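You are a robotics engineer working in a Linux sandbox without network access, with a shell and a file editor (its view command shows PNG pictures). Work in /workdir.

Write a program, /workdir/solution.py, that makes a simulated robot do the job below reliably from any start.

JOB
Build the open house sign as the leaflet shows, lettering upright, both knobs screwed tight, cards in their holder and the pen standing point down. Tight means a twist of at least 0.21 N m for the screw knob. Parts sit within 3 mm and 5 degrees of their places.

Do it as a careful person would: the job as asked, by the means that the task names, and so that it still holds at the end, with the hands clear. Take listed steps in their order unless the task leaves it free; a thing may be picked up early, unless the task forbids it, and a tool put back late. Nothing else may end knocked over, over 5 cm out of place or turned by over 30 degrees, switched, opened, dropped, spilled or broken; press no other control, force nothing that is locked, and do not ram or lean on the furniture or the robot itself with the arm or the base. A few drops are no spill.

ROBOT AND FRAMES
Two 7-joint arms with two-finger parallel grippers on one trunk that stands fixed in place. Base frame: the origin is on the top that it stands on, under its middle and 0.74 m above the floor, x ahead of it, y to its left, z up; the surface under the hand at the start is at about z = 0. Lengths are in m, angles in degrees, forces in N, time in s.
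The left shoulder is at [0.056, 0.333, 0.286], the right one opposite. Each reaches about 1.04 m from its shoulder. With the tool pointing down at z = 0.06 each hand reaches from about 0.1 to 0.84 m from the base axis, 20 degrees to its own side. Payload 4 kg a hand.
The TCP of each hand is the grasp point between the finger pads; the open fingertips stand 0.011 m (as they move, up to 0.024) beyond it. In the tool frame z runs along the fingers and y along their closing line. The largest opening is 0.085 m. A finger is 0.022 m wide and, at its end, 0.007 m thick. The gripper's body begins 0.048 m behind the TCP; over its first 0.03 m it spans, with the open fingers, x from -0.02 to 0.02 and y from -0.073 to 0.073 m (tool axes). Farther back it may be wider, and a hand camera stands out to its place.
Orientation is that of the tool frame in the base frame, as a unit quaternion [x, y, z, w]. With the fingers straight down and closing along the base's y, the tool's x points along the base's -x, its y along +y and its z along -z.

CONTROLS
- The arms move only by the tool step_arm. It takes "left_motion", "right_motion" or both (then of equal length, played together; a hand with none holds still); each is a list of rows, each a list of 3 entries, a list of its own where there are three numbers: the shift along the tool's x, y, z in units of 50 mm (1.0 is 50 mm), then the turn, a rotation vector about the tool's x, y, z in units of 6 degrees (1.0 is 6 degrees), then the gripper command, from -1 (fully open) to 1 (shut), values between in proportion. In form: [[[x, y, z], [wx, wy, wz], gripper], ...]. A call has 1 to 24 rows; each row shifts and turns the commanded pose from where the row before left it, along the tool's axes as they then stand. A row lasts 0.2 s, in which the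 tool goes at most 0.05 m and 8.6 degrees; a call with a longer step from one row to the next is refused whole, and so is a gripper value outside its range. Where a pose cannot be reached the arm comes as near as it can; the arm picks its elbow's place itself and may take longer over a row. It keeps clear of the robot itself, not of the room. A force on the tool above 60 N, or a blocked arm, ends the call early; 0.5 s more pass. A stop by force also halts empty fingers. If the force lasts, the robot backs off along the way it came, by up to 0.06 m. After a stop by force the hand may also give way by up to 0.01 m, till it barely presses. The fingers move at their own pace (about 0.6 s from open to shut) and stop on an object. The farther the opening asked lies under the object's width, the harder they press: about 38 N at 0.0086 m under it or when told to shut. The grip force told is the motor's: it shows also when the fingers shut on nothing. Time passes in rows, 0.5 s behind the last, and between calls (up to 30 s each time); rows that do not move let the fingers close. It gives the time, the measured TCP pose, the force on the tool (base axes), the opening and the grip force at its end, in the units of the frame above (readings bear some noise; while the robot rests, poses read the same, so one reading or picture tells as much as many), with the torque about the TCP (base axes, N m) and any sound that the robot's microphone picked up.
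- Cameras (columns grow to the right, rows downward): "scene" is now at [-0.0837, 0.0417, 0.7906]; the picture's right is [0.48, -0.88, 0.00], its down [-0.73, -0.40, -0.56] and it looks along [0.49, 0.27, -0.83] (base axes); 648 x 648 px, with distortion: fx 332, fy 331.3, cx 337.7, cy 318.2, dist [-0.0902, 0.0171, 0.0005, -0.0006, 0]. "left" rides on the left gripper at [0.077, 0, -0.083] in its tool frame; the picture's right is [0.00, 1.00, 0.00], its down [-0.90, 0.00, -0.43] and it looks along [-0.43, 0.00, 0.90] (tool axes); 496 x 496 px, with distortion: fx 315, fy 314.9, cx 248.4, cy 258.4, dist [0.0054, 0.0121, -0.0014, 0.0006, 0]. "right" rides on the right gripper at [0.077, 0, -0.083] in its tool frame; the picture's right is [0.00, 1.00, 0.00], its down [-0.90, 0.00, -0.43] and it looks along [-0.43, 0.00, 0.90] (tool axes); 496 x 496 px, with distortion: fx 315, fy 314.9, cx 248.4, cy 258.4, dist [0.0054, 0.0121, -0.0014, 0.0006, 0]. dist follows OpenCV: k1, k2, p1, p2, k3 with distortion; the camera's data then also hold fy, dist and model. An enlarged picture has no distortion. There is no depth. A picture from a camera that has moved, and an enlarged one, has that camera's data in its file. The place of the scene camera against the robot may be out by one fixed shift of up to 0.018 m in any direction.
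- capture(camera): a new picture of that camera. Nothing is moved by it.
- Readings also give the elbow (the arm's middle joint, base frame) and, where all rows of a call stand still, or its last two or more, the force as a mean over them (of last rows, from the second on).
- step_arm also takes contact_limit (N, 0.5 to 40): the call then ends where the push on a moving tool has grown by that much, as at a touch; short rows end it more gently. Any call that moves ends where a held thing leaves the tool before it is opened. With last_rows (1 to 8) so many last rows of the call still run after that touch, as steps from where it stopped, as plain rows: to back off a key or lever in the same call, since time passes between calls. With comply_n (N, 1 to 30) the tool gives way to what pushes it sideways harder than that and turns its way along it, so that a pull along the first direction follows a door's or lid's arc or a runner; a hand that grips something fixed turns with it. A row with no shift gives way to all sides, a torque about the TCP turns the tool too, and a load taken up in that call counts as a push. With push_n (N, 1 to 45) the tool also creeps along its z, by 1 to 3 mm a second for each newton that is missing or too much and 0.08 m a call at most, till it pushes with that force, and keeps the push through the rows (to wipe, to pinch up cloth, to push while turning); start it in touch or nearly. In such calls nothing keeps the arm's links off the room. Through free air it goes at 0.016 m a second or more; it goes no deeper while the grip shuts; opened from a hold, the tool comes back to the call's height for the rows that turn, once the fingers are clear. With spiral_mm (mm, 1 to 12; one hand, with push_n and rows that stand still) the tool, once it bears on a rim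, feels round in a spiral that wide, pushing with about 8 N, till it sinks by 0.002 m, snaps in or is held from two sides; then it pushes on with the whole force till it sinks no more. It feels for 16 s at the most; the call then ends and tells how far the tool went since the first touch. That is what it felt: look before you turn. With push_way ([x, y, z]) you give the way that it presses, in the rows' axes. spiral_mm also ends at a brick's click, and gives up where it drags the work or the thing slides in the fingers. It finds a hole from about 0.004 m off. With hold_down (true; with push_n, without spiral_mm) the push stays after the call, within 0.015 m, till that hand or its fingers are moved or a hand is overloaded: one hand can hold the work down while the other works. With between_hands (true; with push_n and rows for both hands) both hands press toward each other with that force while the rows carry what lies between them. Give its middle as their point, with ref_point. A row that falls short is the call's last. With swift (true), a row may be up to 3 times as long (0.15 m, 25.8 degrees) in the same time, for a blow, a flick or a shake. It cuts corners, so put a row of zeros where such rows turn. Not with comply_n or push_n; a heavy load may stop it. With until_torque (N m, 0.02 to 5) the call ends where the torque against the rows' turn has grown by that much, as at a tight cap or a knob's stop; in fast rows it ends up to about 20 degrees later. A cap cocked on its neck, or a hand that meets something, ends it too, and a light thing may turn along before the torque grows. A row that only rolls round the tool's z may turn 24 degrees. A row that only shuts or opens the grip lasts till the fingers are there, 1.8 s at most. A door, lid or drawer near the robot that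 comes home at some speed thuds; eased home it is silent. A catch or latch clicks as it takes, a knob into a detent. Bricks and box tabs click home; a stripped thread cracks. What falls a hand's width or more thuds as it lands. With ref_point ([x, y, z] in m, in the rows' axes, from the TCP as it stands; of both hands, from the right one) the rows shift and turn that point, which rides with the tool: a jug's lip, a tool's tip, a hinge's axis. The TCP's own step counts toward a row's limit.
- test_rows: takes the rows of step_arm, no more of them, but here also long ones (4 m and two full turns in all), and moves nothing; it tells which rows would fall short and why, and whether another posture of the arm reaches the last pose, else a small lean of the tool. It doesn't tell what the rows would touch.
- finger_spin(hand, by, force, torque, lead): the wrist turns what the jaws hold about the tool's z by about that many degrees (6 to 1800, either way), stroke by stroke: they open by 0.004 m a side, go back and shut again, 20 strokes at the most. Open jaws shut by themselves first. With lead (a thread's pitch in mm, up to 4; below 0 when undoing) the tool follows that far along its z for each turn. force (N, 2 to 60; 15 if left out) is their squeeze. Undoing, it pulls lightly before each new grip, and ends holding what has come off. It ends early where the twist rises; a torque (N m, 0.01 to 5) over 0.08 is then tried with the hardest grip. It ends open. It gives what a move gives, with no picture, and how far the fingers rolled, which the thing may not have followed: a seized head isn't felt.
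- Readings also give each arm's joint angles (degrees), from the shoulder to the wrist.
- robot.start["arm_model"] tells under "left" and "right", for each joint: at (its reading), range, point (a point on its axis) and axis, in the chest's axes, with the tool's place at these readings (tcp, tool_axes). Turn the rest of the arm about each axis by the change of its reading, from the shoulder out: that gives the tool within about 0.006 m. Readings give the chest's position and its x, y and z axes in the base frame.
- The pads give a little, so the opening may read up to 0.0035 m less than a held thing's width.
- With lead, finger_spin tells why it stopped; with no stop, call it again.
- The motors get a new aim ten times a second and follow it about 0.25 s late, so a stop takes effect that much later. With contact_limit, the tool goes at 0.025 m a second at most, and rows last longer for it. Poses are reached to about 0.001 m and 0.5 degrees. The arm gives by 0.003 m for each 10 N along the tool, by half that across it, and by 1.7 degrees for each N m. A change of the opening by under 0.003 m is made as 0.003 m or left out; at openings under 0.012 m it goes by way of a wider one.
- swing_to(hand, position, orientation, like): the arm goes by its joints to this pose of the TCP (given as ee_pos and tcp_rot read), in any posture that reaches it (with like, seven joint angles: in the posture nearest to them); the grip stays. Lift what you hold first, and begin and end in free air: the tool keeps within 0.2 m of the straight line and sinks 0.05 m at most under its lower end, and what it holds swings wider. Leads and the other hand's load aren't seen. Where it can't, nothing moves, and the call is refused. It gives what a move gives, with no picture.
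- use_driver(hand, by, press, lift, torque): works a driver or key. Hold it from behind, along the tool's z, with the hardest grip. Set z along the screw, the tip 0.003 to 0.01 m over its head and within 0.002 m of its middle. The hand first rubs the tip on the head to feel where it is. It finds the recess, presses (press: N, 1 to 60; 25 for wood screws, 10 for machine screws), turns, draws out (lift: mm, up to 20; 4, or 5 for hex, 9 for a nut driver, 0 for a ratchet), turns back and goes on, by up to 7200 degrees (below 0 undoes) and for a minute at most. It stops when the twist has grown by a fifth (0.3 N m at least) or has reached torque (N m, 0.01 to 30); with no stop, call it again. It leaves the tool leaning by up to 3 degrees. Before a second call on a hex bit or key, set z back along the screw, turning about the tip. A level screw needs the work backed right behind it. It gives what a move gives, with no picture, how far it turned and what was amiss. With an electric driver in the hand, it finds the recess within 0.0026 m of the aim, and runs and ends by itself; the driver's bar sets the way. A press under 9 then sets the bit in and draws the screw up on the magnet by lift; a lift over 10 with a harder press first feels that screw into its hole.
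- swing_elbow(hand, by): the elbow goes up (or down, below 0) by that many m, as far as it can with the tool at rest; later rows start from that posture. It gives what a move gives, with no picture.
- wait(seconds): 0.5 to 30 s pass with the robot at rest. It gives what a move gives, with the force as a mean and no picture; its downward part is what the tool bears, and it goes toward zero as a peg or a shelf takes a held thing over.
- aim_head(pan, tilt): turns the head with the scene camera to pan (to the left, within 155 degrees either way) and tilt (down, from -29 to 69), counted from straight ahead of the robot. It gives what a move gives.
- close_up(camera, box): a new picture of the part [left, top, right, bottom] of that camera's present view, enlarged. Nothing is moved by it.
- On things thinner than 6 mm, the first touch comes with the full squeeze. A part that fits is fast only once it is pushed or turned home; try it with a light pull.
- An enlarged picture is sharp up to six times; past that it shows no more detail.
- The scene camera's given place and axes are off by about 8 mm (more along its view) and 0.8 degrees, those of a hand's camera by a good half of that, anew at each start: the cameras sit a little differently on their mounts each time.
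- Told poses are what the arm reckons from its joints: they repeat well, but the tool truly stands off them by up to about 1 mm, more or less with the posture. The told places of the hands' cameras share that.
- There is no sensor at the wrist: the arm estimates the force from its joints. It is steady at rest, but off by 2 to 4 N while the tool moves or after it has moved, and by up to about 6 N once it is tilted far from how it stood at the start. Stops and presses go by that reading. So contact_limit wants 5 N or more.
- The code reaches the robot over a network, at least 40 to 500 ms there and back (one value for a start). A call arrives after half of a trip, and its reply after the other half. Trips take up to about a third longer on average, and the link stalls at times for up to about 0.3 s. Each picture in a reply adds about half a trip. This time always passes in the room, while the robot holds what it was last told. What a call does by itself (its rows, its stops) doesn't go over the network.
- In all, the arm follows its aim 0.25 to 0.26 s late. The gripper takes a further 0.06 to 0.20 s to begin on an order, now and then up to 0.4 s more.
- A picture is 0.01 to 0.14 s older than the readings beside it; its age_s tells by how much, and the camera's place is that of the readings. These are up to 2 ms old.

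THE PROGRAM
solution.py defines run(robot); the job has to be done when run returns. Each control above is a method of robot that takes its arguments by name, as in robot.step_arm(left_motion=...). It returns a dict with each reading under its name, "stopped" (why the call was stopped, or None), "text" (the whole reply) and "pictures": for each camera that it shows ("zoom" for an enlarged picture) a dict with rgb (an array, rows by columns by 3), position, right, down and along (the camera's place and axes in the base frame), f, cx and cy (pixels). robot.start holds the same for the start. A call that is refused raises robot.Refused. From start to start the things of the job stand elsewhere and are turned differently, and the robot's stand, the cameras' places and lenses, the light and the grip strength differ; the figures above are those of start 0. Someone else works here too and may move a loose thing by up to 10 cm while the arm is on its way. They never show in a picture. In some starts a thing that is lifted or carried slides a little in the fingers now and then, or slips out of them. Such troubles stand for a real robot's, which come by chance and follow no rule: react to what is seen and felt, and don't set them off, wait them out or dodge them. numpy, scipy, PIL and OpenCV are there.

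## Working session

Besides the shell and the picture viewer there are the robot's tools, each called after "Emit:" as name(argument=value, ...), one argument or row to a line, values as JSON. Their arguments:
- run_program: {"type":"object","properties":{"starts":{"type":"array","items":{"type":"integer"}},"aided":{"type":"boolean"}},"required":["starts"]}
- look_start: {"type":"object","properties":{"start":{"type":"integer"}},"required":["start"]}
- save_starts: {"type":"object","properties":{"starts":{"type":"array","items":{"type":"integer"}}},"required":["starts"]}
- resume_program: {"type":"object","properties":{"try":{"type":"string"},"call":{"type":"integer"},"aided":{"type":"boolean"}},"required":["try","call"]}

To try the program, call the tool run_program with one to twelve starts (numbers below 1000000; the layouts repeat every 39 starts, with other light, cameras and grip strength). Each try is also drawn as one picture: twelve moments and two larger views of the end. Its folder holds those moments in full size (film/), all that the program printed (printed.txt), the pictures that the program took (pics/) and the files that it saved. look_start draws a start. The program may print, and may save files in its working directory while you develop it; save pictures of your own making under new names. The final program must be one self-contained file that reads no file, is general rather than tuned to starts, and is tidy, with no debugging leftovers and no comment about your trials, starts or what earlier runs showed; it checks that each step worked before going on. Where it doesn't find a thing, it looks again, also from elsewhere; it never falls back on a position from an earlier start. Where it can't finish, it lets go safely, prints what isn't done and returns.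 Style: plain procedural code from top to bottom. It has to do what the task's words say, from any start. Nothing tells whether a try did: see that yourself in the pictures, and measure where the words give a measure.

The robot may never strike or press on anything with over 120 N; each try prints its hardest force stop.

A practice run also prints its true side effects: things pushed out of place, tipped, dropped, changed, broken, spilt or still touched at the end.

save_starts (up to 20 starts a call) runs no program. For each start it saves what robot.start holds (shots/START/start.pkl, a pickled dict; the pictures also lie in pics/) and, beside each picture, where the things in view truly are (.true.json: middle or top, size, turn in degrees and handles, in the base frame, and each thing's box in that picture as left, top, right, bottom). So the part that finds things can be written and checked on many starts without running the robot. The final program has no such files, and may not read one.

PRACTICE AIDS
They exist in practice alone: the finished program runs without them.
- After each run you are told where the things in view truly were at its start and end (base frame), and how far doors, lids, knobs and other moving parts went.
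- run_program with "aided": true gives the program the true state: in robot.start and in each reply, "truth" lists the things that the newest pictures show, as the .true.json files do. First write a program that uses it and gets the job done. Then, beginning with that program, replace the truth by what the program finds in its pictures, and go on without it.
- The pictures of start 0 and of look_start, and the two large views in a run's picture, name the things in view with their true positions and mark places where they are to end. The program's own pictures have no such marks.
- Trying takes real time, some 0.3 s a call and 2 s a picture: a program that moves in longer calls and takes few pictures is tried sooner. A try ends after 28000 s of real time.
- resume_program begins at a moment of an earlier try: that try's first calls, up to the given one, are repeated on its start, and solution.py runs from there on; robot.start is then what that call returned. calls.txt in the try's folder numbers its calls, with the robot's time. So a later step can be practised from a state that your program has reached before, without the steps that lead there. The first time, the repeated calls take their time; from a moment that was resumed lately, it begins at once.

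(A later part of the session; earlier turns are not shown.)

```bash
cd /workdir && cat src/h_plan.py | sed -n 1,140p
```

```text
# ---------------------------------------------------------------- choosing grasps and places

PICK_PLAY, RELEASE_PLAY, REGRASP_COST = 0.013, 0.009, 8.0
PUSHES, PUSH_RUN = (0.025, 0.05, 0.08, 0.12, 0.16), 0.004


def make_place(pose, entry=0.0, hosts=(), aside=(0, 0, 0), cost=0.0, give=6.0, axial=False):
    """A pose for a part.

    entry: how deep it sinks into its hosts; aside: a step out from under an overhang; give: how far it may lean
    as it goes in; axial: it is to be screwed on."""
    way = [0 * Z, (entry + (0.03 if axial else 0.014)) * Z]
    if any(aside):
        way[1:] = (entry + 0.008) * Z, (entry + 0.014) * Z + aside
    return dict(pose=pose, entry=entry, hosts=hosts, way=np.array(way), cost=cost, give=give, axial=axial, go=shifted)


def backed_off(tools, shift):
    """Poses of the tool moved by a shift whose rise is slanted so that it runs along the pads."""
    along = Z - tools[..., 2, 1:2] * tools[..., :3, 1]
    tools = tools.copy()
    tools[..., :3, 3] += shift + shift[2] * (along / along[..., 2:] - Z)
    return tools


def tool_costs(tools, widths, place, play, solids):
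    """What it costs to have the hand at these poses, and to come and go there; infinite where it cannot be."""
    costs = 0.7 * (1 - tools[:, 2, 2] ** 2) / tools[:, 2, 2] ** 2 + 6 * tools[:, 2, 1] ** 2
    way = np.vstack([place['way'], place['way'][-1] + 0.1 * Z])
    for shift in way:
        costs += strain(place['go'](tools, shift)) * (1 if shift[2] == 0 else 0.3)
    gaps = np.where(costs < np.inf, 0.04, 0)
    stops = [(way[0], 0)] + [(shift, play) for a, b in zip(way, way[1:])
                             for shift in np.linspace(a, b, 1 + int(np.ceil(norm(b - a) / 0.02)), endpoint=False)]
    for shift, wider in stops:
        live = gaps > 0.001
        if live.any():
            there = place['go'](tools[live], shift)
            gaps[live] = np.minimum(gaps[live], clearance(there, balls_at(widths[live] + wider), solids))
    return np.where(gaps > 0.001, costs + (np.maximum(0.008 - gaps, 0) / 0.0025) ** 2, np.inf)


def place_costs(name, place, play, grasps, widths):
    """The cost of each grasp with the part at the place, and the tool's pose for it."""
    twins = np.array(things[name]['kind']['twins'])
    tools = place['pose'] @ twins[:, None] @ grasps
    costs = np.full(tools.shape[:2], np.inf)
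    fair = tools[..., 2, 2] < (-0.96 if place['axial'] else -0.45)
    fair &= np.abs(tools[..., 2, 1]) < (0.5 if len(twins) > 2 else 0.8)
    if fair.any():
        widths = np.broadcast_to(widths, fair.shape)[fair]
        costs[fair] = tool_costs(tools[fair], widths, place, play, obstacles(name))
        costs[fair] += norm(tools[fair][:, :3, 0] - hand['aim'][:3, 0]) * 0.4
    if place['axial']:
        costs += 50 * (1 + tools[..., 2, 2]) + 400 * norm(grasps[:, :2, 3])
    best = np.argmin(costs, 0)
    return costs.min(0) + place['cost'], tools[best, np.arange(len(grasps))]


def free_spots(name, attitude, count=6):
    """Level spots on or by the mat, away from the sign, with room for a hand and a part that is turned so."""
    half = things[name]['kind']['hull'][0][1]
    length, radius = (half.max(), norm(np.sort(half)[:2]) + 0.01) if half.max() > 0.06 else (0, norm(half))
    arms = np.outer(steps(-length, length, 0.02), attitude[:3, np.argmax(half)])
    spots = grid(steps(-0.26, 0.26, 0.01), steps(-0.46, 0.46, 0.01)) + things['mat']['pose'][:2, 3]
    within = over('mat', spots[:, None] + arms[:, :2])
    spots = spots[(within.min(1) > radius + 0.005) | (np.abs(within.max(1) + radius + 0.015) < 0.01)]
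    stands = np.tile(np.eye(4), (len(spots), 1, 1))
    stands[:, :3, 3] = np.c_[spots, floor_at(spots)]
    solids = [(S, half) for S, half in obstacles(name) if S[2, 3] + half[2] > MAT_TOP + 0.001]
    solids.append(solid([-0.065, -0.125, 0], [0.065, 0.125, 0.2], things['base']['pose']))
    balls = np.vstack([np.c_[arms + 0.015 * Z, np.full(len(arms), radius + 0.005)], [0, 0, 0.145, 0.06]])
    merit = np.minimum(clearance(stands, balls, solids, -1), 0.02) + 0.01 * (floor_at(spots) > 0)
    merit -= 0.05 * abs(norm(spots - SHOULDER[:2]) - 0.45)
    chosen = []
    while len(chosen) < count and merit.max() > -0.5:
        chosen.append(spots[np.argmax(merit)])
        merit[norm(spots - chosen[-1]) < 0.08] = -1
    return chosen


def resting_places(name, rests):
    kind, places = things[name]['kind'], []
    for rest in rests:
        for yaw in np.arange(0, 360 / len(kind['twins']) if rest[2, 2] > 0.99 else 360, 30.0):
            for at in free_spots(name, turn(Z, yaw) @ rest):
                cost = 2.0 * (over('mat', at) < 0) + 3 * norm(at - things[name]['pose'][:2, 3])
                places.append(make_place(resting(kind, rest, at[None], np.array([yaw]))[0], cost=cost))
    return places


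def whence(name, goals):
    """The place from which a part is to be taken."""
    thing = things[name]
    near = min(goals, key=lambda goal: norm(goal['pose'][:3, 3] - thing['pose'][:3, 3]))
    if near['hosts'] and norm(near['pose'][:2, 3] - thing['pose'][:2, 3]) < 0.015:
        sunk = max(near['pose'][2, 3] + near['entry'] - thing['pose'][2, 3], 0)
        aside = (near['way'][-1] - near['way'][1]) * [1, 1, 0]
        return dict(make_place(thing['pose'], sunk, aside=aside), go=backed_off)
    return dict(make_place(thing['pose'], 0.03), go=backed_off)


def goal_costs(name, goals):
    """The places to which a part may go next, the cost of each grasp for each, and room for the grasp chosen."""
    kind = things[name]['kind']
    return dict(places=list(goals), grasp=[],
                costs=[place_costs(name, goal, RELEASE_PLAY, kind['grasps'], kind['widths'])[0] for goal in goals])


def add_rests(name, onward):
    """Adds places to put the part down on its way, with what it costs to get from them to a goal."""
    kind = things[name]['kind']
    rests = things[name]['homes'] + resting_places(name, kind['rests'])
    if not rests:
        return
    at_rest = np.array([place_costs(name, rest, PICK_PLAY, kind['grasps'], kind['widths'])[0] for rest in rests])
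    best = np.min(onward['costs'], 0)
    for _ in range(3):
        by_rest = at_rest + (at_rest + kind['costs'] + best).min(1, keepdims=True) + REGRASP_COST
        best = np.minimum(best, by_rest.min(0))
    onward['places'] += rests
    onward['costs'] += list(by_rest)


def plan_move(name, goals, onward):
    """Chooses a grasp and where to put the part: at a goal, or at a rest from which the goal is in reach.

    onward keeps what has been worked out about the goals and rests from call to call. Where there is no room for
    a square grip, the part is gripped askew, and the fingers turn it as they close."""
    thing, kind = things[name], things[name]['kind']
    grasps = kind['grasps'], kind['widths']
    for skew, tip, wider, farthest in kind['skews']:
        start, openings = whence(name, goals), np.minimum(kind['widths'] + PICK_PLAY + wider, WIDEST)
        askew = turn(Z, skew) @ turn(unit(np.cross(Z, thing['pose'][:3, 2])), tip)
        start['pose'] = about(middle_of(name), askew) @ thing['pose']
        costs, tools = place_costs(name, start, PICK_PLAY + wider, *grasps)
        costs += np.where(kind['asides'] < farthest, kind['costs'] + thing['doubts'], np.inf)
        costs[clearance(tools, balls_at(openings), placed(thing['pose'], kind['cores']), -1) < 0.0015] = np.inf
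        if np.min(costs + onward['costs']) > 3 * REGRASP_COST and len(onward['places']) == len(goals):
```

```bash
cd /workdir && N=8 python ev.py 033_start259 "second knob" 359 && cp a.png a1.png && N=8 python ev.py 033_start259 "second knob" 260 && cp a.png a2.png && N=8 python ev.py 033_start259 "second knob" 286 && cp a.png a3.png && python - <<'E'
from PIL import Image
ims=[Image.open(f'/workdir/a{i}.png') for i in (1,2,3)]
W=max(i.width for i in ims); o=Image.new('RGB',(W,640*3))
for k,i in enumerate(ims): o.paste(i,(0,640*k))
o.resize((W*2//3,1280)).save('/workdir/a.png')
E
```

```text
033_259 INSP 359 second knob NO  sh 0.50 p 0.83 n 122 e0   3.5 err [-3.4 -1.9  3.3] tilt   1.0 yaw   20.3  BAD 2.1s
{'name': 'screw knob', 'centre': [0.408, -0.037, 0.018], 'size': [0.03, 0.03, 0.037], 'yaw': 66.0, 'tilt': 124, 'foot_top_z': [-0.009, 0.044]}
    (0.4046 -0.0389 0.0213 yaw 177.5 tilt 125.0) sh 0.50 p 0.83 sc 0.61
    (0.4070 -0.0388 0.0154 yaw 166.0 tilt 91.1) sh 0.48 p 0.87 sc 0.60
    (0.4067 -0.0388 0.0147 yaw 77.1 tilt 90.0) sh 0.47 p 0.87 sc 0.59
    (0.4067 -0.0388 0.0147 yaw 77.1 tilt 90.0) sh 0.47 p 0.87 sc 0.59
    (0.4069 -0.0388 0.0151 yaw 164.8 tilt 90.9) sh 0.47 p 0.86 sc 0.59
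    (0.4066 -0.0388 0.0147 yaw 165.4 tilt 90.0) sh 0.47 p 0.86 sc 0.59
    (0.4049 -0.0388 0.0206 yaw 178.7 tilt 125.3) sh 0.46 p 0.86 sc 0.58
    (0.4067 -0.0387 0.0147 yaw 164.5 tilt 90.0) sh 0.45 p 0.86 sc 0.58
033_259 insp 260 second knob ok  sh 0.70 p 0.92 n 140 e0   4.7 err [ 0.7 -0.2 12.8] tilt -65.7 yaw    0.0  BAD 1.2s
{'name': 'screw knob', 'centre': [0.355, -0.009, 0.015], 'size': [0.03, 0.03, 0.037], 'yaw': 90.0, 'tilt': 90, 'foot_top_z': [-0.005, 0.035]}
    (0.3557 -0.0092 0.0278 yaw 31.2 tilt 24.3) sh 0.70 p 0.92 sc 0.77
    (0.3557 -0.0091 0.0275 yaw 30.9 tilt 24.3) sh 0.70 p 0.89 sc 0.76
    (0.3553 -0.0100 0.0313 yaw 31.2 tilt 24.3) sh 0.66 p 0.92 sc 0.74
    (0.3561 -0.0082 0.0240 yaw 30.2 tilt 24.3) sh 0.68 p 0.87 sc 0.74
    (0.3545 -0.0084 0.0232 yaw 31.1 tilt 153.6) sh 0.60 p 0.82 sc 0.67
    (0.3557 -0.0085 0.0271 yaw 0.2 tilt 25.0) sh 0.56 p 0.92 sc 0.67
    (0.3561 -0.0080 0.0279 yaw 59.8 tilt 25.3) sh 0.56 p 0.80 sc 0.64
    (0.3549 -0.0111 0.0280 yaw 89.5 tilt 0.3) sh 0.51 p 0.73 sc 0.57
033_259 INSP 286 second knob ok  sh 0.51 p 0.92 n 133 e0   4.5 err [ 0.4 -2.3  4.7] tilt  62.0 yaw -179.6  BAD 1.7s
{'name': 'screw knob', 'centre': [0.355, -0.009, 0.015], 'size': [0.03, 0.03, 0.037], 'yaw': 90.0, 'tilt': 90, 'foot_top_z': [-0.005, 0.035]}
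    (0.3554 -0.0113 0.0197 yaw 0.5 tilt 151.8) sh 0.52 p 0.92 sc 0.65
    (0.3554 -0.0113 0.0197 yaw 0.5 tilt 151.6) sh 0.52 p 0.92 sc 0.64
    (0.3554 -0.0113 0.0197 yaw 0.4 tilt 152.0) sh 0.51 p 0.92 sc 0.64
    (0.3554 -0.0113 0.0196 yaw 0.6 tilt 152.5) sh 0.50 p 0.92 sc 0.64
    (0.3549 -0.0111 0.0199 yaw 1.8 tilt 125.0) sh 0.47 p 0.87 sc 0.60
    (0.3556 -0.0116 0.0195 yaw 29.8 tilt 154.2) sh 0.47 p 0.87 sc 0.60
    (0.3533 -0.0114 0.0232 yaw 1.2 tilt 151.2) sh 0.42 p 0.92 sc 0.58
    (0.3549 -0.0112 0.0200 yaw 30.3 tilt 24.2) sh 0.44 p 0.87 sc 0.58
```

View /workdir/a.png

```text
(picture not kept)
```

```bash
cd /workdir && cat src/f_see.py
```

```text
# ---------------------------------------------------------------- pictures

# A tint is log red/green, log blue/green and log brightness, less the mat's. A colour is a set of soft rules for it:
# weights for the three, and the sums at which the rule begins to hold and holds fully.
UNCOLOURED = [([0.83, 0.55, 0], -0.2, -0.08), ([-0.83, -0.55, 0], -0.16, -0.07), ([0, -1, 0], -0.2, -0.08)]
COLOURS = {
    'walnut': [([0.83, 0.55, -0.03], 0.03, 0.09), ([-0.83, -0.55, 0], -0.35, -0.22)],
    'white': UNCOLOURED + [([1.2, -1.2, 1], 0.15, 0.5), ([-1, 1, -0.22], -0.52, -0.4), ([0, 0, 1], -0.45, 0),
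                           ([-0.83, -0.55, 0], -0.09, -0.04)],
    'black': UNCOLOURED + [([0, 0, -1], -0.1, 0.8)],
    'brass': [([0, -1, 0], 0.42, 0.7), ([1, 0, 0], -0.15, 0)],
    'green': [([-0.83, -0.55, 0], 0.08, 0.28), ([0.45, -1, 0], -0.05, 0.08), ([-1, 0, 0], -0.15, -0.03)],
    'red': [([0.83, 0.55, 0], 0.16, 0.36)],
    'blue': [([0.3, 1, 0], 0.05, 0.18), ([-1, 0, 0], -0.3, -0.15)],
    'teal': [([-1, -0.6, 0], 0.1, 0.35), ([-0.45, 1, 0], -0.05, 0.08)],
}

lenses = {}  # by camera: its error against the told pose, the doubt (m) that is left, and the mat's tint in it


def fill_hull(image, uv, value):
    corners = np.round(np.clip(uv, -20000, 20000)).astype(np.int32)
    cv2.fillConvexPoly(image, cv2.convexHull(corners), value)


def blind_spots(camera):
    """The parts of the left arm that may be in a camera's way, as groups of balls in the base frame."""
    readings = hand['readings']
    balls = balls_at(readings['left_grip_width']).astype(float)
    y, z = balls[:, 1].copy(), balls[:, 2].copy()
    balls[:, :3] = apply(tool_pose(), balls[:, :3])
    groups = [balls[(side * y >= 0) & (z > -0.085)] for side in (-1, 1)]
    if camera == 'scene':
        joints = [SHOULDER * [1, 1, 0], SHOULDER, readings['left_elbow'], balls[-1, :3]]
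        groups += [np.c_[[a, b], [radius, radius]] for a, b, radius in zip(joints, joints[1:], (0.055, 0.07, 0.07))]
        groups.append(balls[z < -0.075])
    return groups


def make_view(picture, camera, blind):
    """A picture made ready for use; 'open' marks where the arm is not in the way."""
    rgb = picture['rgb'].astype(np.float32)
    image = cv2.GaussianBlur(np.sqrt(rgb + 10) / 5, (0, 0), 0.8)
    logs = np.log(cv2.GaussianBlur(rgb, (0, 0), 0.8) + 8)
    view = dict(image=image, faint=max(1.5 * np.median(norm(image[:, 2:] - image[:, :-2])), 0.025),
                tint=np.dstack([logs[..., 0] - logs[..., 1], logs[..., 2] - logs[..., 1], logs.mean(2)]),
                camera=camera, told=told_pose(picture), f=picture['f'],
                centre=np.array([picture['cx'], picture['cy']]), open=np.zeros(rgb.shape[:2], np.uint8))
    palm = int(picture['cy'] + 0.7 * picture['f']) if camera == 'left' else len(rgb)
    view['open'][3:min(palm, len(rgb) - 3), 3:-3] = 1
    for balls in blind:
        rims = balls[:, None, :3] + (balls[:, None, 3:] + lenses[camera]['doubt']) * unit(grid(*[[-1, 0, 1]] * 3))
        points = apply(into_camera(view), rims.reshape(-1, 3))
        fill_hull(view['open'], project(view, points[points[:, 2] > 0.015]), 0)
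    return view


def look(camera, points=None, margin=0.012):
    """A picture with the arm at rest, enlarged to the given points."""
    first = hand['robot'].start['pictures'][camera]
    size = full = len(first['rgb'])
    corner = np.zeros(2)
    if points is not None:
        told = tool_pose() @ MOUNT if camera == 'left' else told_pose(first)
        seen = apply(inv(told @ lenses[camera]['error']), points)
        uv = project(dict(f=first['f'], centre=np.array([first['cx'], first['cy']])), seen)
        rim = margin * first['f'] / np.maximum(seen[:, 2:], 0.03)
        lo, hi = np.clip((uv - rim).min(0), 0, full), np.clip((uv + rim).max(0), 0, full)
        size = int(np.clip((hi - lo).max(), full / 6 + 1, full))
        corner = np.clip((lo + hi - size) / 2, 0, full - size)
    left, top = (int(c) for c in corner)
    picture = hand['robot'].close_up(camera=camera, box=[left, top, left + size, top + size])['pictures']['zoom']
    return make_view(picture, camera, blind_spots(camera))


def told_pose(picture):
    axes = np.array([picture['right'], picture['down'], picture['along']]).T
    return frame(picture['position'], Rotation.from_matrix(axes).as_matrix())


def into_camera(view):
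    return inv(view['told'] @ lenses[view['camera']]['error'])


def how_like(tints, colour):
    """How surely tints (less the mat's) are of a colour, or of one of several, from 0 to 1."""
    rules = [np.min([(tints @ np.float32(weights) - low) / (high - low) for weights, low, high in COLOURS[each]], 0)
             for each in colour.split(' or ')]
    return np.clip(np.max(rules, 0), 0, 1)


def likeness(view, colour):
    """For each pixel, how surely it has the colour. For the mat's grey: how much less warm it is than most."""
    if colour == 'grey':
        warmth = view['tint'][..., 0] - view['tint'][..., 1]
        return np.clip((np.percentile(warmth[view['open'] > 0], 75) - warmth) / 0.3, 0, 1)
    if colour not in view:
        view[colour] = how_like(view['tint'] - lenses[view['camera']]['tint'], colour)
    return view[colour]


def known(*leave_out):
    return [thing for name, thing in things.items() if name not in leave_out and thing['pose'] is not None]


def body_points(name):
    return apply(things[name]['pose'], things[name]['kind']['skin'])


def middle_of(name):
    return apply(things[name]['pose'], things[name]['kind']['middle'])


def racks():
    return [each for thing in things.values() for each in thing['rack']]


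def cores(*leave_out):
    return [each for thing in known(*leave_out) for each in placed(thing['pose'], thing['kind']['cores'])]


def screens(view, *leave_out):
    """What may hide a thing, as solids in the camera's frame."""
    return placed(into_camera(view), racks() + cores('mat', *leave_out))


def unclaimed(view, solids):
    """Marks the pixels that show neither the robot nor one of the solids."""
    free = view['open'].copy()
    for S, half in solids + ROBOT_BODY * (view['camera'] == 'left'):
        points = apply(into_camera(view), skeleton([(S, half)], 0.1))
        if (points[:, 2] > 0.02).sum() > 2:
            fill_hull(free, project(view, points[points[:, 2] > 0.02]), 0)
    return free.astype(np.float32)


def hulls(*leave_out):
    return [each for thing in known(*leave_out) for each in placed(thing['pose'], thing['kind']['hull'])]
```

```bash
cd /workdir && cat bs.py; for f in cal.py cal2.py cal3.py cal4.py; do echo "## $f"; cat $f; done; cat src/c_arm.py
```

```text
# survey benchmark: python bs.py [runs]
exec(open('/workdir/off.py').read())
TRUE={'first post':'grooved post','second post':'grooved post','green strip':'green sign strip','red panel':'red sign panel','blue strip':'blue sign strip','rail':'cap rail','first knob':'screw knob','second knob':'screw knob','holder':'card holder','cards':'business card pack','pen':'guest pen','base':'sign base','leaflet':'sign leaflet'}
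def err(name,pose,truth):
    k=things[name]['kind']; m=apply(pose,k['middle']+([0,0,0.001] if 'post' in name else 0)); c=[t for t in truth if t['name']==TRUE.get(name)]
    if not c: return None
    t=min(c,key=lambda t:norm(m-t['centre'])); return (m-t['centre'])*1e3,angle(pose[:3,2],Z)-t['tilt'],t
def truth0():
    T={}
    for r in REC:
        if r['what']=='bring': break
        for t in r['truth']:
            if not any(u['name']==t['name'] and norm(np.array(u['centre'])-t['centre'])<0.02 for u in T.values()): T[len(T)]=t
    return list(T.values())
def fresh():
    things.clear(); things.update({n:dict(kind=k,pose=None,rack=[],sure=False,moved=False,lost=False,tight=False,done=False,doubts=0.0,goals=[]) for n,k in KIT.items()}); clutter[:]=[]
def replay_survey(quiet=False):
    ids=sorted(VIEWS); fresh(); T=truth0()
    far=[view_at(i) for i in ids[:3]]; near=[view_at(i) for i in ids[3:6]]; head=[view_at(i) for i in ids[6:8]]
    globals()['look_around']=lambda n:far
    calibrate_hand_camera()
    def report(tag):
        out=[]
        for n in list(things)[1:]:
            
            e=things[n]['pose'] is not None and err(n,things[n]['pose'],T)
            out.append('%s %s'%(n.replace('first ','').replace('second ','')[:4],'NONE' if e is False else '?' if e is None else '%.1f'%norm(e[0])+('/%.0f'%e[1])*int(abs(e[1])>9)))
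        if not quiet: print(RUN[-11:],tag,' '.join(out),flush=True)
    for name in list(things)[2:]:
        spot(name,far,things['mat']['pose'][:3,3],0.5); note_rack(name)
    report('')
    return far,near,head,T,report
if __name__=='__main__':
    for d in sys.argv[1:] or [d[5:] for d in sorted(glob.glob('runs/02[13]_*'))]:
        openrun(d); replay_survey()
## cal.py
# replay of the survey; overlays the base on the three near pictures
__name__='x'; exec(open('/workdir/bs.py').read())
openrun(sys.argv[1]); ids=sorted(VIEWS); fresh(); T=truth0(); it=iter(ids); got=[]
def look(camera,*a):
    i=next(it); assert VIEWS[i][0]==camera,(i,camera); lens=lenses[camera]
    v=make_view(loadpic(PICS[i]),camera,VIEWS[i][1]); v['id']=i; got.append(v); return v
travel=lambda *a:None; settle=lambda:None; view_of=lambda *a:None; locate=lambda n:None; find_clutter=lambda v:[]
survey(); e=err('base',things['base']['pose'],T); print('->',round(heading(things['base']['pose'][:3,0]),1),e and e[0].round(1),flush=True)
views=[v for v in got if v['camera']=='left'][-3:]
tile([overlay(v,[(things[n]['kind'],into_camera(v)@things[n]['pose'],screens(v,n)) for n in ['base']],1,5) for v in views],len(views),'a.png',760)
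## cal2.py
__name__='x'; exec(open('/workdir/cal.py').read().split('views=[v')[0])
left=[v for v in got if v['camera']=='left']; far,near=left[:3],left[3:]
def shares():
    out=[]
    for v in near+far:
        M=into_camera(v)@things['base']['pose']
        x,t=fit([(v,things['base']['kind'],lambda x:M,screens(v,'base'))],[0],0.001); out.append(t[0,1]/t[0,0])
    return np.round(out,2)
def show(tag): print(tag,(offset(lenses['left']['error'])*[1e3,1e3,1e3,1,1,1]).round(2),(things['base']['pose'][:3,3]*1e3).round(1),round(heading(things['base']['pose'][:3,0]),2),shares())
show('now'); print([t for t in T if t['name']=='sign base'])
e0,b0=lenses['left']['error'].copy(),things['base']['pose'].copy()
for sub in ([0,1],[0,2],[1,2]):
    lenses['left']['error'],things['base']['pose']=e0.copy(),b0.copy()
    for s,r in ((0.005,0.008),(0.005,0.004),(0.002,0.004)): calibrate('left',[near[i] for i in sub]+far,['base'],s,r,0.003)
    show(sub)
for v in near:
    r=fit_thing('base',b0,[v],[0.003,0.003,0.003,1,1,1],0.004); print(r['share'],(offset(inv(b0)@r['pose'])*[1e3,1e3,1e3,1,1,1]).round(2))
for v in near+far:
    tool=v['told']@inv(MOUNT); p=json.load(open(PICS[v['id']][:-4]+'.json'))
    print(v['id'],tool[:3,3].round(4),joints_for(tool[None]).round(1),{k:p[k] for k in p if k not in('position','right','down','along')})
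seen=None
for r in REC:
    for t in r['truth']:
        if t['name']=='sign base' and (t['centre'],t['yaw'])!=seen: seen=(t['centre'],t['yaw']); print(r['what'],r.get('views'),seen)
## cal3.py
# calibration variants, scored by the errors of later fits against the truth
import os
__name__='x'; exec(open('/workdir/bs.py').read())
openrun(sys.argv[1]); ids=sorted(VIEWS); fresh(); T=truth0(); it=iter(ids); got=[]
def look(camera,*a):
    i=next(it); assert VIEWS[i][0]==camera,(i,camera); lens=lenses[camera]
    v=make_view(loadpic(PICS[i]),camera,VIEWS[i][1]); v['id']=i; got.append(v); return v
travel=lambda *a:None; settle=lambda:None; view_of=lambda *a:None; locate=lambda n:None; find_clutter=lambda v:[]
far=calibrate_hand_camera()
near=[view_at(i) for i in ids[7:10]]; assert all(v['camera']=='left' for v in near)
keep=dict(lenses['left']); b0=things['base']['pose'].copy(); m0=things['mat']['pose'].copy()
if abs(heading(b0[:3,0]))>90: b0=b0@turn(Z,180)
tb=[t for t in T if t['name']=='sign base'][0]
def calibrate2(camera, views, names, sigma, reach, loose, slack):
    n=6+3*len(names)
    def moved(name, x):
        dx, dy, yaw = x[6:n].reshape(-1, 3)[names.index(name)]
        return things[name]['pose'] @ nudge([dx, dy, 0, 0, 0, yaw])
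    def placing(k, view, name):
        M, own = into_camera(view), view['camera'] == camera
        return lambda x: inv(nudge(own * x)) @ M @ shifted(moved(name, x), x[n:].reshape(-1,3)[k])
    jobs = [(view, things[name]['kind'], placing(k, view, name), screens(view, name)) for k,view in enumerate(views) for name in names]
    x, tally = fit(jobs, [sigma] * 3 + [sigma * 100] * 3 + [loose, loose, loose * 200] * len(names)+[slack]*3*len(views), reach)
    lenses[camera]['error'] = lenses[camera]['error'] @ nudge(x)
    for name in names: things[name]['pose'] = moved(name, x)
    points, found = tally.sum(0)
    return found / (points + 3), x[n:].reshape(-1,3)
out={}
for slack in eval(os.environ.get('S','[0,0.0002,0.0005]')):
    fresh(); lenses['left']=dict(keep); things['base']['pose']=b0.copy(); things['mat']['pose']=m0.copy()
    calibrate2('left', near + far, ['base'], 0.006, 0.016, 0.003,slack)
    for sigma, reach in ((0.005, 0.008), (0.002, 0.004)): calibrate2('left', near + far, ['base'], sigma, reach, 0.003,slack)
    sh,x=calibrate2('left', near + far, ['mat', 'base'], 0.002, 0.002 if slack else 0.001, 0.002,slack)
    out[slack]=dict(error=lenses['left']['error'].copy(),base=things['base']['pose'].copy(),share=sh,x=x)
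# later single hand pictures of unmoved racked parts and of seated parts
cases=[];done=set()
for r in REC:
    if r['what']=='fit' and len(r['views'])==1 and r['axes'] is None and VIEWS[r['views'][0]][0]=='left' and r['name'] in TRUE and r['result']['share']>0.6 and r['views'][0] not in done and r['views'][0]>ids[9]:
        done.add(r['views'][0]); cases.append(r)
for r in cases[:30]:
    restore(r); v=view_at(r['views'][0])
    for s,o in out.items():
        lenses['left']=dict(lenses['left'],error=o['error'])
        f=fit_thing(r['name'],r['result']['pose'],[v],[0.003,0.003,0,0,0,1],0.003); e=err(r['name'],f['pose'],r['truth'])
        if e is not None and f['share']>0.5 and norm(e[0][:2])<8: o.setdefault('errs',[]).append(e[0][:2])
print(RUN[-12:],' | '.join('sh %.2f b %4.1f %4.1f y%5.2f rms %.2f max %.1f sl %.1f'%(o['share'],*(o['base'][:2,3]-tb['centre'][:2])*1e3,wrap(2*(heading(o['base'][:3,1])-tb['yaw']))/2,np.sqrt(np.mean(norm(np.array(o['errs']))**2)),norm(np.array(o['errs'])).max(),norm(o['x']).max()*1e3) for o in out.values()),flush=True)
pickle.dump(out,open('/tmp/cal_%s.pkl'%RUN.split('/')[-1],'wb'))
## cal4.py
__name__='x'; import os; os.environ['S']='[0]'; exec(open('/workdir/cal3.py').read())
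L={'far':keep['error'],'run':out[0]['error']}
for tag,sub in (('01',[0,1]),):
    fresh(); lenses['left']=dict(keep); things['base']['pose']=b0.copy(); things['mat']['pose']=m0.copy()
    for s,r in ((0.005,0.008),(0.005,0.004),(0.002,0.004)): calibrate('left',[near[i] for i in sub]+far,['base'],s,r,0.003)
    L[tag]=lenses['left']['error'].copy()
print({k:(offset(v)*[1e3,1e3,1e3,1,1,1]).round(2) for k,v in L.items()})
for r in cases[:30]:
    restore(r); v=view_at(r['views'][0]); tool=v['told']@inv(MOUNT); s=''
    for k,E in L.items():
        lenses['left']=dict(lenses['left'],error=E)
        f=fit_thing(r['name'],r['result']['pose'],[v],[0.003,0.003,0,0,0,1],0.003); e=err(r['name'],f['pose'],r['truth'])
        s+=' %s %5.1f %5.1f sh %.2f |'%(k,*e[0][:2],f['share'])
    print(r['views'][0],'%-11s'%r['name'],tool[:3,3].round(2),joints_for(tool[None]).round(0)[0],s)

# ---------------------------------------------------------------- the arm's shape and reach

SHOULDER = np.array([0.06, 0.33, 0.286])
UPPER_ARM, FOREARM, HAND, SIDESTEP = 0.4208, 0.3143, 0.3095, 0.0246
JOINT_LOW = np.array([-150, -60, 10, -105, 8, -165])
JOINT_HIGH = np.array([100, 100, 144.5, 105, 112, 165])
DOWN = turn(Y, 180)
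MOUNT = frame([0.077, 0, -0.0827]) @ turn(Z, 90) @ turn(X, -25.5)
WIDEST = 0.0853
# the left arm's foot with the room that the robot keeps round it, and the head's mast
ROBOT_BODY = [solid([-0.0152, -0.0568, 0], [0.0152, 0.0568, 0.34], frame([0.0615, 0.332, 0]) @ turn(Z, a))
              for a in range(0, 180, 30)] + [solid([-0.05, -0.045, 0], [0.06, 0.045, 0.9])]
RIGHT_ARM = [solid([0, -0.6, 0], [0.22, -0.27, 0.8]), solid([0, -0.6, 0.38], [0.6, -0.42, 0.8])]


def fingertip(width):
    """How far the fingers end beyond the TCP."""
    return np.sqrt(0.0575 ** 2 - (width / 2 - 0.0057) ** 2) - 0.033


def chain(a, b, count, xs, radius):
    """Balls along a finger's link from a to b (both given as y, z)."""
    return [(x, y, z, radius) for y, z in np.linspace(a, b, count) for x in xs]


def hand_balls(width):
    """The gripper, its camera and the wrist as balls (x, y, z, radius) in the tool's frame."""
    w, tip = width / 2, fingertip(width)
    crank = 0.8 * (1 - width / WIDEST)
    knuckle = (0.0306 + 0.0317 * np.cos(crank - 0.12), -0.0835 + 0.0317 * np.sin(crank - 0.12))
    joint = (w + 0.0257, tip - 0.052)
    finger = (chain((w, tip), (w + 0.0065, tip), 2, (-0.011, 0, 0.011), 0)
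              + chain((w + 0.0033, tip - 0.007), (w + 0.0033, tip - 0.034), 4, (-0.0077, 0.0077), 0.0033)
              + chain((w + 0.008, tip - 0.011), (w + 0.008, tip - 0.035), 3, (-0.003, 0.003), 0.005)
              + chain((w + 0.016, tip - 0.044), joint, 2, (0,), 0.008)
              + chain(joint, knuckle, 5, (0,), 0.0075)
              + chain((0.046, -0.08), (0.046, -0.08), 1, (0,), 0.012)
              + chain((w + 0.0085, tip - 0.0445), (0.0132, -0.0775), 3, (-0.0135, 0.0135), 0.006))
    side = finger + [(-0.015, 0.022, -0.08, 0.016), (0.015, 0.022, -0.08, 0.016), (0.058, 0.025, -0.175, 0.025)]
    middle = ([(0, 0, -0.1, 0.038), (0.083, 0, -0.097, 0.021), (0.055, 0, -0.112, 0.014),
               (-0.04, 0, -0.105, 0.02), (-0.04, 0, -0.128, 0.02)]
              + [(0, 0, z, 0.046) for z in (-0.135, -0.17, -0.21, -0.25)] + [(0, 0, -HAND, 0.06)])
    return np.vstack([side, np.array(side) * [1, -1, 1, 1], middle])


HAND_BALLS = np.array([hand_balls(mm / 1000) for mm in range(86)], np.float32)


def balls_at(width):
    return HAND_BALLS[np.clip(np.round(np.asarray(width) * 1000).astype(int), 0, 85)]


def clearance(tools, balls, solids, floor=0.0):
    """The least gap (up to 0.04 m) between the balls and the table or the solids, for each pose of the tool."""
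    tools = tools.astype(np.float32)
    centres = balls[..., :3].astype(np.float32) @ tools[:, :3, :3].transpose(0, 2, 1) + tools[:, None, :3, 3]
    radii = np.broadcast_to(balls[..., 3], centres.shape[:2])
    least = np.minimum((centres[..., 2] - radii).min(1) - floor, 0.04)
    lo, hi = centres.min(0) - radii[0, :, None] - 0.04, centres.max(0) + radii[0, :, None] + 0.04
    for S, half in solids:
        span = np.abs(S[:3, :3]) @ half
        near = ((lo < S[:3, 3] + span) & (hi > S[:3, 3] - span)).all(1)
        if near.any():
            q = np.abs((centres[:, near] - np.float32(S[:3, 3])) @ np.float32(S[:3, :3])) - np.float32(half)
            outside = np.maximum(q, 0)
            gaps = np.sqrt(np.einsum('nki,nki->nk', outside, outside)) - radii[:, near]
            least = np.minimum(least, np.where(gaps > 0, gaps, -1).min(1))
    return least


def turns(axis, degrees):
    return Rotation.from_rotvec(np.radians(degrees)[:, None] * axis).as_matrix()


def joints_for(tools):
    """Angles of joints 1, 2, 4, 5, 6 and 7 for poses of the tool, with the elbow up and joint 3 at zero."""
    x, y, h = (tools[:, :3, 3] - HAND * tools[:, :3, 2] - SHOULDER).T
    r = np.sqrt(np.maximum(x * x + y * y - SIDESTEP ** 2, 1e-6))
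    d = np.hypot(r, h)
    lift = np.arccos(np.clip((UPPER_ARM ** 2 + d * d - FOREARM ** 2) / (2 * UPPER_ARM * d), -1, 1))
    bend = np.arccos(np.clip((d * d - UPPER_ARM ** 2 - FOREARM ** 2) / (2 * UPPER_ARM * FOREARM), -1, 1))
    j1, j2, j4 = np.degrees([np.arctan2(SIDESTEP, r) - np.arctan2(y, x), np.arctan2(r, h) - lift, bend])
    W = turns(Y, -j2 - j4) @ turns(Z, j1) @ tools[:, :3, :3]
    j5, j6, j7 = np.degrees([np.arctan2(W[:, 1, 2], W[:, 0, 2]), np.arccos(np.clip(W[:, 2, 2], -1, 1)),
                             np.arctan2(-W[:, 2, 1], W[:, 2, 0])])
    return np.c_[j1, j2, j4, j5, j6, j7]


def tools_for(joints):
    j1, j2, j4, j5, j6, j7 = joints.T
    plane = turns(Z, -j1)
    upper, fore = plane @ turns(Y, j2), plane @ turns(Y, j2 + j4)
    tools = np.tile(np.eye(4), (len(joints), 1, 1))
    tools[:, :3, :3] = fore @ turns(Z, j5) @ turns(Y, j6) @ turns(Z, j7 + 180)
    tools[:, :3, 3] = (SHOULDER + SIDESTEP * plane[:, :, 1] + UPPER_ARM * upper[:, :, 2] + FOREARM * fore[:, :, 2]
                       + HAND * tools[:, :3, 2])
    return tools


def strain(tools):
    """Zero for poses that the arm reaches with ease, more near its limits, infinite beyond them."""
    joints = joints_for(tools)
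    spare = np.minimum(joints - JOINT_LOW, JOINT_HIGH - joints) / [20, 20, 7, 30, 15, 25]
    return np.where(spare.min(1) < 0, np.inf, (np.maximum(1 - spare, 0) ** 2).sum(1))
```

```bash
cd /workdir && (python cal4.py 032_start259 2>&1 | cut -c1-200) && python cal2.py 033_start259 2>&1 | cut -c1-260
```

```text
032_start259 sh 0.75 b -0.7 -2.1 y-0.11 rms 2.92 max 3.7 sl 0.0
{'far': array([ 1.1 ,  0.74,  0.91,  0.31, -0.08,  0.01]), 'run': array([ 2.81, -0.4 ,  1.36,  0.21, -0.16,  0.25]), '01': array([ 1.62,  0.65,  2.36,  0.21, -0.2 , -0.03])}
67 first knob  [0.22 0.23 0.09] [ 58.  41. 119.  11.  65.   5.]  far  -3.0   2.2 sh 0.82 | run  -3.4   0.1 sh 0.79 | 01  -2.3   2.0 sh 0.63 |
153 second knob [0.42 0.23 0.1 ] [ -7.  46. 100. -35.  70. 149.]  far  -0.9  -0.6 sh 0.60 | run  -1.5   0.8 sh 0.68 | 01  -0.7   0.1 sh 0.65 |
216 second post [0.41 0.69 0.25] [-43.  29.  80.  -1.  72.  44.]  far   0.0  -2.0 sh 0.81 | run   1.0  -3.5 sh 0.80 | 01  -0.1  -2.2 sh 0.75 |
257 second post [0.28 0.48 0.26] [-31.  -2. 119.  -0.  64. 122.]  far  -0.8  -2.1 sh 0.78 | run  -2.2  -2.9 sh 0.80 | 01  -0.9  -1.7 sh 0.71 |
347 red panel   [0.34 0.64 0.15] [-46.  28. 103.  -3.  52. -42.]  far   0.8  -0.6 sh 0.76 | run   2.0  -0.1 sh 0.79 | 01   1.0  -0.7 sh 0.78 |
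384 blue strip  [0.21 0.64 0.09] [-60.  25. 123.   0.  33. -30.]  far   0.2  -2.1 sh 0.73 | run   1.7  -2.2 sh 0.69 | 01   0.4  -1.5 sh 0.77 |
422 rail        [0.38 0.37 0.09] [-15.  26. 125. -21.  34. 123.]  far  -1.3  -2.7 sh 0.73 | run  -2.6  -0.6 sh 0.95 | 01  -1.5  -3.1 sh 0.77 |
-> -0.1 [-0.7 -2.1  0. ]
now [ 2.74  0.09  1.37  0.27 -0.14  0.29] [244.3 387.9  34. ] -0.15 [0.66 0.65 0.67 0.92 0.9  0.9 ]
[{'name': 'sign base', 'centre': [0.245, 0.39, 0.021], 'size': [0.25, 0.13, 0.026], 'yaw': -90.0, 'tilt': 0, 'foot_top_z': [0.008, 0.034]}]
[0, 1] [ 1.86  1.05  2.31  0.26 -0.19  0.04] [243.2 388.1  34. ] 0.14 [0.96 0.82 0.19 0.91 0.91 0.8 ]
[0, 2] [1.03 0.32 2.2  0.26 0.21 0.63] [244.4 388.9  34. ] -0.31 [0.96 0.51 0.77 0.91 0.8  0.88]
[1, 2] [ 1.94 -0.23  1.27  0.27 -0.07  0.13] [244.6 387.5  34. ] -0.05 [0.37 0.77 0.64 0.87 0.9  0.92]
0.963510941083511 [-0.51  1.83  0.71 -0.02  0.06  0.27]
0.895329403051189 [ 0.67 -0.74  0.98 -0.26 -0.24  0.23]
0.961366951889159 [ 0.61  1.42  1.75 -0.36 -0.17  0.27]
25 [0.244 0.349 0.185] [[  26.3   -3.9  139.    17.5   53.1 -127.9]] {'f': 446.7, 'cx': 253.6, 'cy': 321.5, 'age_s': 0.025}
28 [0.259 0.387 0.189] [[ -8.   -0.8 132.6   0.9  52.6   7.4]] {'f': 395.4, 'cx': 250.5, 'cy': 308.9, 'age_s': 0.05}
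31 [0.244 0.452 0.176] [[-49.5  14.7 124.3 -18.2  62.1 150.9]] {'f': 451.6, 'cx': 250.8, 'cy': 299.6, 'age_s': 0.05}
9 [0.316 0.058 0.442] [[ 33.5  -3.4  90.6 -21.3  78.7  58.2]] {'f': 317.5, 'cx': 248.6, 'cy': 257.3, 'age_s': 0.056}
12 [0.385 0.349 0.442] [[  1.5 -16.7 100.8   0.6  70.5  -1.4]] {'f': 317.5, 'cx': 248.6, 'cy': 257.3, 'age_s': 0.039}
15 [0.317 0.603 0.442] [[-23.7  -3.   90.2  23.4  82.8 -67.2]] {'f': 317.5, 'cx': 248.6, 'cy': 257.3, 'age_s': 0.053}
fit [25, 28, 31] ([0.245, 0.39, 0.021], -90.0)
```

```bash
cd /workdir && cat tr.py && python tr.py 033_start259 30 340 "business card pack" | cut -c1-160; python tr.py 033_start286 1 900 "grooved post" "cap rail" "screw knob" | cut -c1-160 | tail -40
```

```text
# truth of named things over a run: python tr.py RUN from to name...
import sys,pickle,glob
d=glob.glob('/workdir/runs/'+sys.argv[1]+'*')[0]; R,V=pickle.load(open(d+'/rec.pkl','rb')); last=None
for r in R:
    if int(sys.argv[2])<=r['call']<=int(sys.argv[3]):
        s=' | '.join('%s %s y%g t%g'%(t['name'].split()[-1],' '.join('%.0f'%(c*1e3) for c in t['centre']),t['yaw'],t['tilt']) for t in r['truth'] if any(n in t['name'] for n in sys.argv[4:]))
        if s!=last: print(r['call'],s); last=s
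31 pack 299 20 32 y63 t10
128 pack 299 20 32 y62 t10
261 pack 321 9 23 y60 t65
308 pack 312 8 13 y57 t93
14 post 455 640 101 y-90 t0 | post 455 550 101 y90 t0 | rail 430 340 25 y-90 t0 | knob 302 112 23 y27 t90 | knob 480 242 23 y-158 t90
69 post 455 640 101 y-90 t0 | post 455 550 101 y90 t0 | rail 430 340 25 y-90 t0 | knob 285 180 23 y76 t90 | knob 479 240 23 y-118 t90
93 post 455 640 101 y-90 t0 | post 455 550 101 y90 t0 | rail 430 340 25 y-90 t0 | knob 266 60 52 y151 t89 | knob 479 240 23 y-118 t90
102 post 455 640 101 y-90 t0 | post 455 550 101 y90 t0 | rail 430 340 25 y-90 t0 | knob 261 64 23 y150 t90 | knob 479 240 23 y-118 t90
120 post 455 640 101 y-90 t0 | post 455 550 101 y90 t0 | rail 430 340 25 y-90 t0 | knob 416 21 55 y23 t1 | knob 479 240 23 y-118 t90
128 post 455 640 101 y-90 t0 | post 455 550 101 y90 t0 | rail 430 340 25 y-90 t0 | knob 416 21 27 y23 t0 | knob 479 240 23 y-118 t90
148 post 455 640 101 y-90 t0 | post 455 550 101 y90 t0 | rail 430 340 25 y-90 t0 | knob 416 21 27 y23 t0 | knob 456 181 52 y-30 t90
157 post 455 640 101 y-90 t0 | post 455 550 101 y90 t0 | rail 430 340 25 y-90 t0 | knob 416 21 27 y23 t0 | knob 455 181 23 y-31 t90
175 post 455 640 101 y-90 t0 | post 455 550 101 y90 t0 | rail 430 340 25 y-90 t0 | knob 416 21 27 y23 t0 | knob 455 181 56 y84 t0
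184 post 455 640 101 y-90 t0 | post 455 550 101 y90 t0 | rail 430 340 25 y-90 t0 | knob 416 21 27 y23 t0 | knob 456 181 27 y84 t0
208 post 330 439 142 y-90 t0 | post 455 550 101 y90 t0 | rail 430 340 25 y-90 t0 | knob 416 21 27 y23 t0 | knob 456 181 27 y84 t0
219 post 330 438 109 y-90 t0 | post 455 550 101 y90 t0 | rail 430 340 25 y-90 t0 | knob 416 21 27 y23 t0 | knob 456 181 27 y84 t0
242 post 330 438 109 y-90 t0 | post 329 242 141 y90 t0 | rail 430 340 25 y-90 t0 | knob 416 21 27 y23 t0 | knob 456 181 27 y84 t0
252 post 330 438 109 y-90 t0 | post 330 242 109 y90 t0 | rail 430 340 25 y-90 t0 | knob 416 21 27 y23 t0 | knob 456 181 27 y84 t0
282 post 330 438 109 y-90 t0 | post 329 242 109 y90 t0 | rail 430 340 25 y-90 t0 | knob 416 21 27 y23 t0 | knob 456 181 27 y84 t0
287 post 330 438 109 y-90 t0 | post 330 242 109 y90 t0 | rail 430 340 25 y-90 t0 | knob 416 21 27 y23 t0 | knob 456 181 27 y84 t0
390 post 330 438 109 y-90 t0 | post 330 242 109 y90 t0 | rail 329 340 219 y-90 t0 | knob 416 21 27 y23 t0 | knob 456 181 27 y84 t0
397 post 330 438 109 y-90 t0 | post 330 242 109 y90 t0 | rail 330 340 187 y-90 t0 | knob 416 21 27 y23 t0 | knob 456 181 27 y84 t0
416 post 330 438 109 y-90 t0 | post 330 242 109 y90 t0 | rail 330 340 187 y-90 t0 | knob 329 437 251 y24 t0 | knob 456 181 27 y84 t0
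435 post 330 438 109 y-92 t0 | post 332 242 109 y90 t1 | rail 332 341 187 y-88 t0 | knob 330 438 210 y8 t0 | knob 456 181 27 y84 t0
449 post 330 438 109 y-92 t0 | post 332 242 109 y90 t1 | rail 332 340 187 y-89 t0 | knob 330 438 210 y7 t0 | knob 330 243 250 y90 t1
460 post 330 438 109 y-93 t0 | post 331 242 109 y90 t1 | rail 332 340 187 y-89 t0 | knob 330 438 210 y7 t0 | knob 454 192 51 y90 t1
469 post 330 438 109 y-93 t0 | post 331 242 109 y90 t0 | rail 331 340 187 y-89 t0 | knob 330 438 210 y7 t0 | knob 455 192 27 y90 t0
486 post 330 438 109 y-93 t0 | post 331 242 109 y90 t0 | rail 331 340 187 y-89 t0 | knob 330 438 210 y7 t0 | knob 331 243 250 y90 t0
505 post 330 438 109 y-94 t0 | post 330 242 109 y87 t0 | rail 330 340 187 y-90 t0 | knob 330 438 210 y6 t0 | knob 330 242 210 y73 t0
531 post 330 438 109 y-93 t0 | post 330 242 109 y87 t0 | rail 330 340 187 y-90 t0 | knob 330 438 210 y6 t0 | knob 330 242 210 y73 t0
559 post 330 435 115 y-93 t2 | post 330 240 109 y87 t2 | rail 331 335 190 y-90 t2 | knob 330 432 217 y6 t2 | knob 330 237 211 y73 t2
568 post 330 436 114 y-93 t2 | post 330 240 109 y87 t1 | rail 330 336 190 y-90 t1 | knob 330 433 216 y6 t1 | knob 330 238 211 y73 t1
590 post 330 436 114 y-93 t1 | post 330 240 109 y87 t1 | rail 330 336 189 y-90 t1 | knob 330 433 215 y6 t1 | knob 330 238 211 y73 t1
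596 post 330 436 113 y-93 t1 | post 330 241 109 y87 t1 | rail 330 337 189 y-90 t1 | knob 330 434 214 y6 t1 | knob 330 239 211 y73 t1
626 post 330 436 112 y-93 t1 | post 330 241 109 y87 t1 | rail 330 337 189 y-90 t1 | knob 330 435 214 y6 t1 | knob 330 239 211 y73 t1
635 post 330 437 111 y-93 t1 | post 330 241 109 y87 t1 | rail 330 338 188 y-90 t1 | knob 330 436 212 y6 t1 | knob 330 240 211 y73 t1
```

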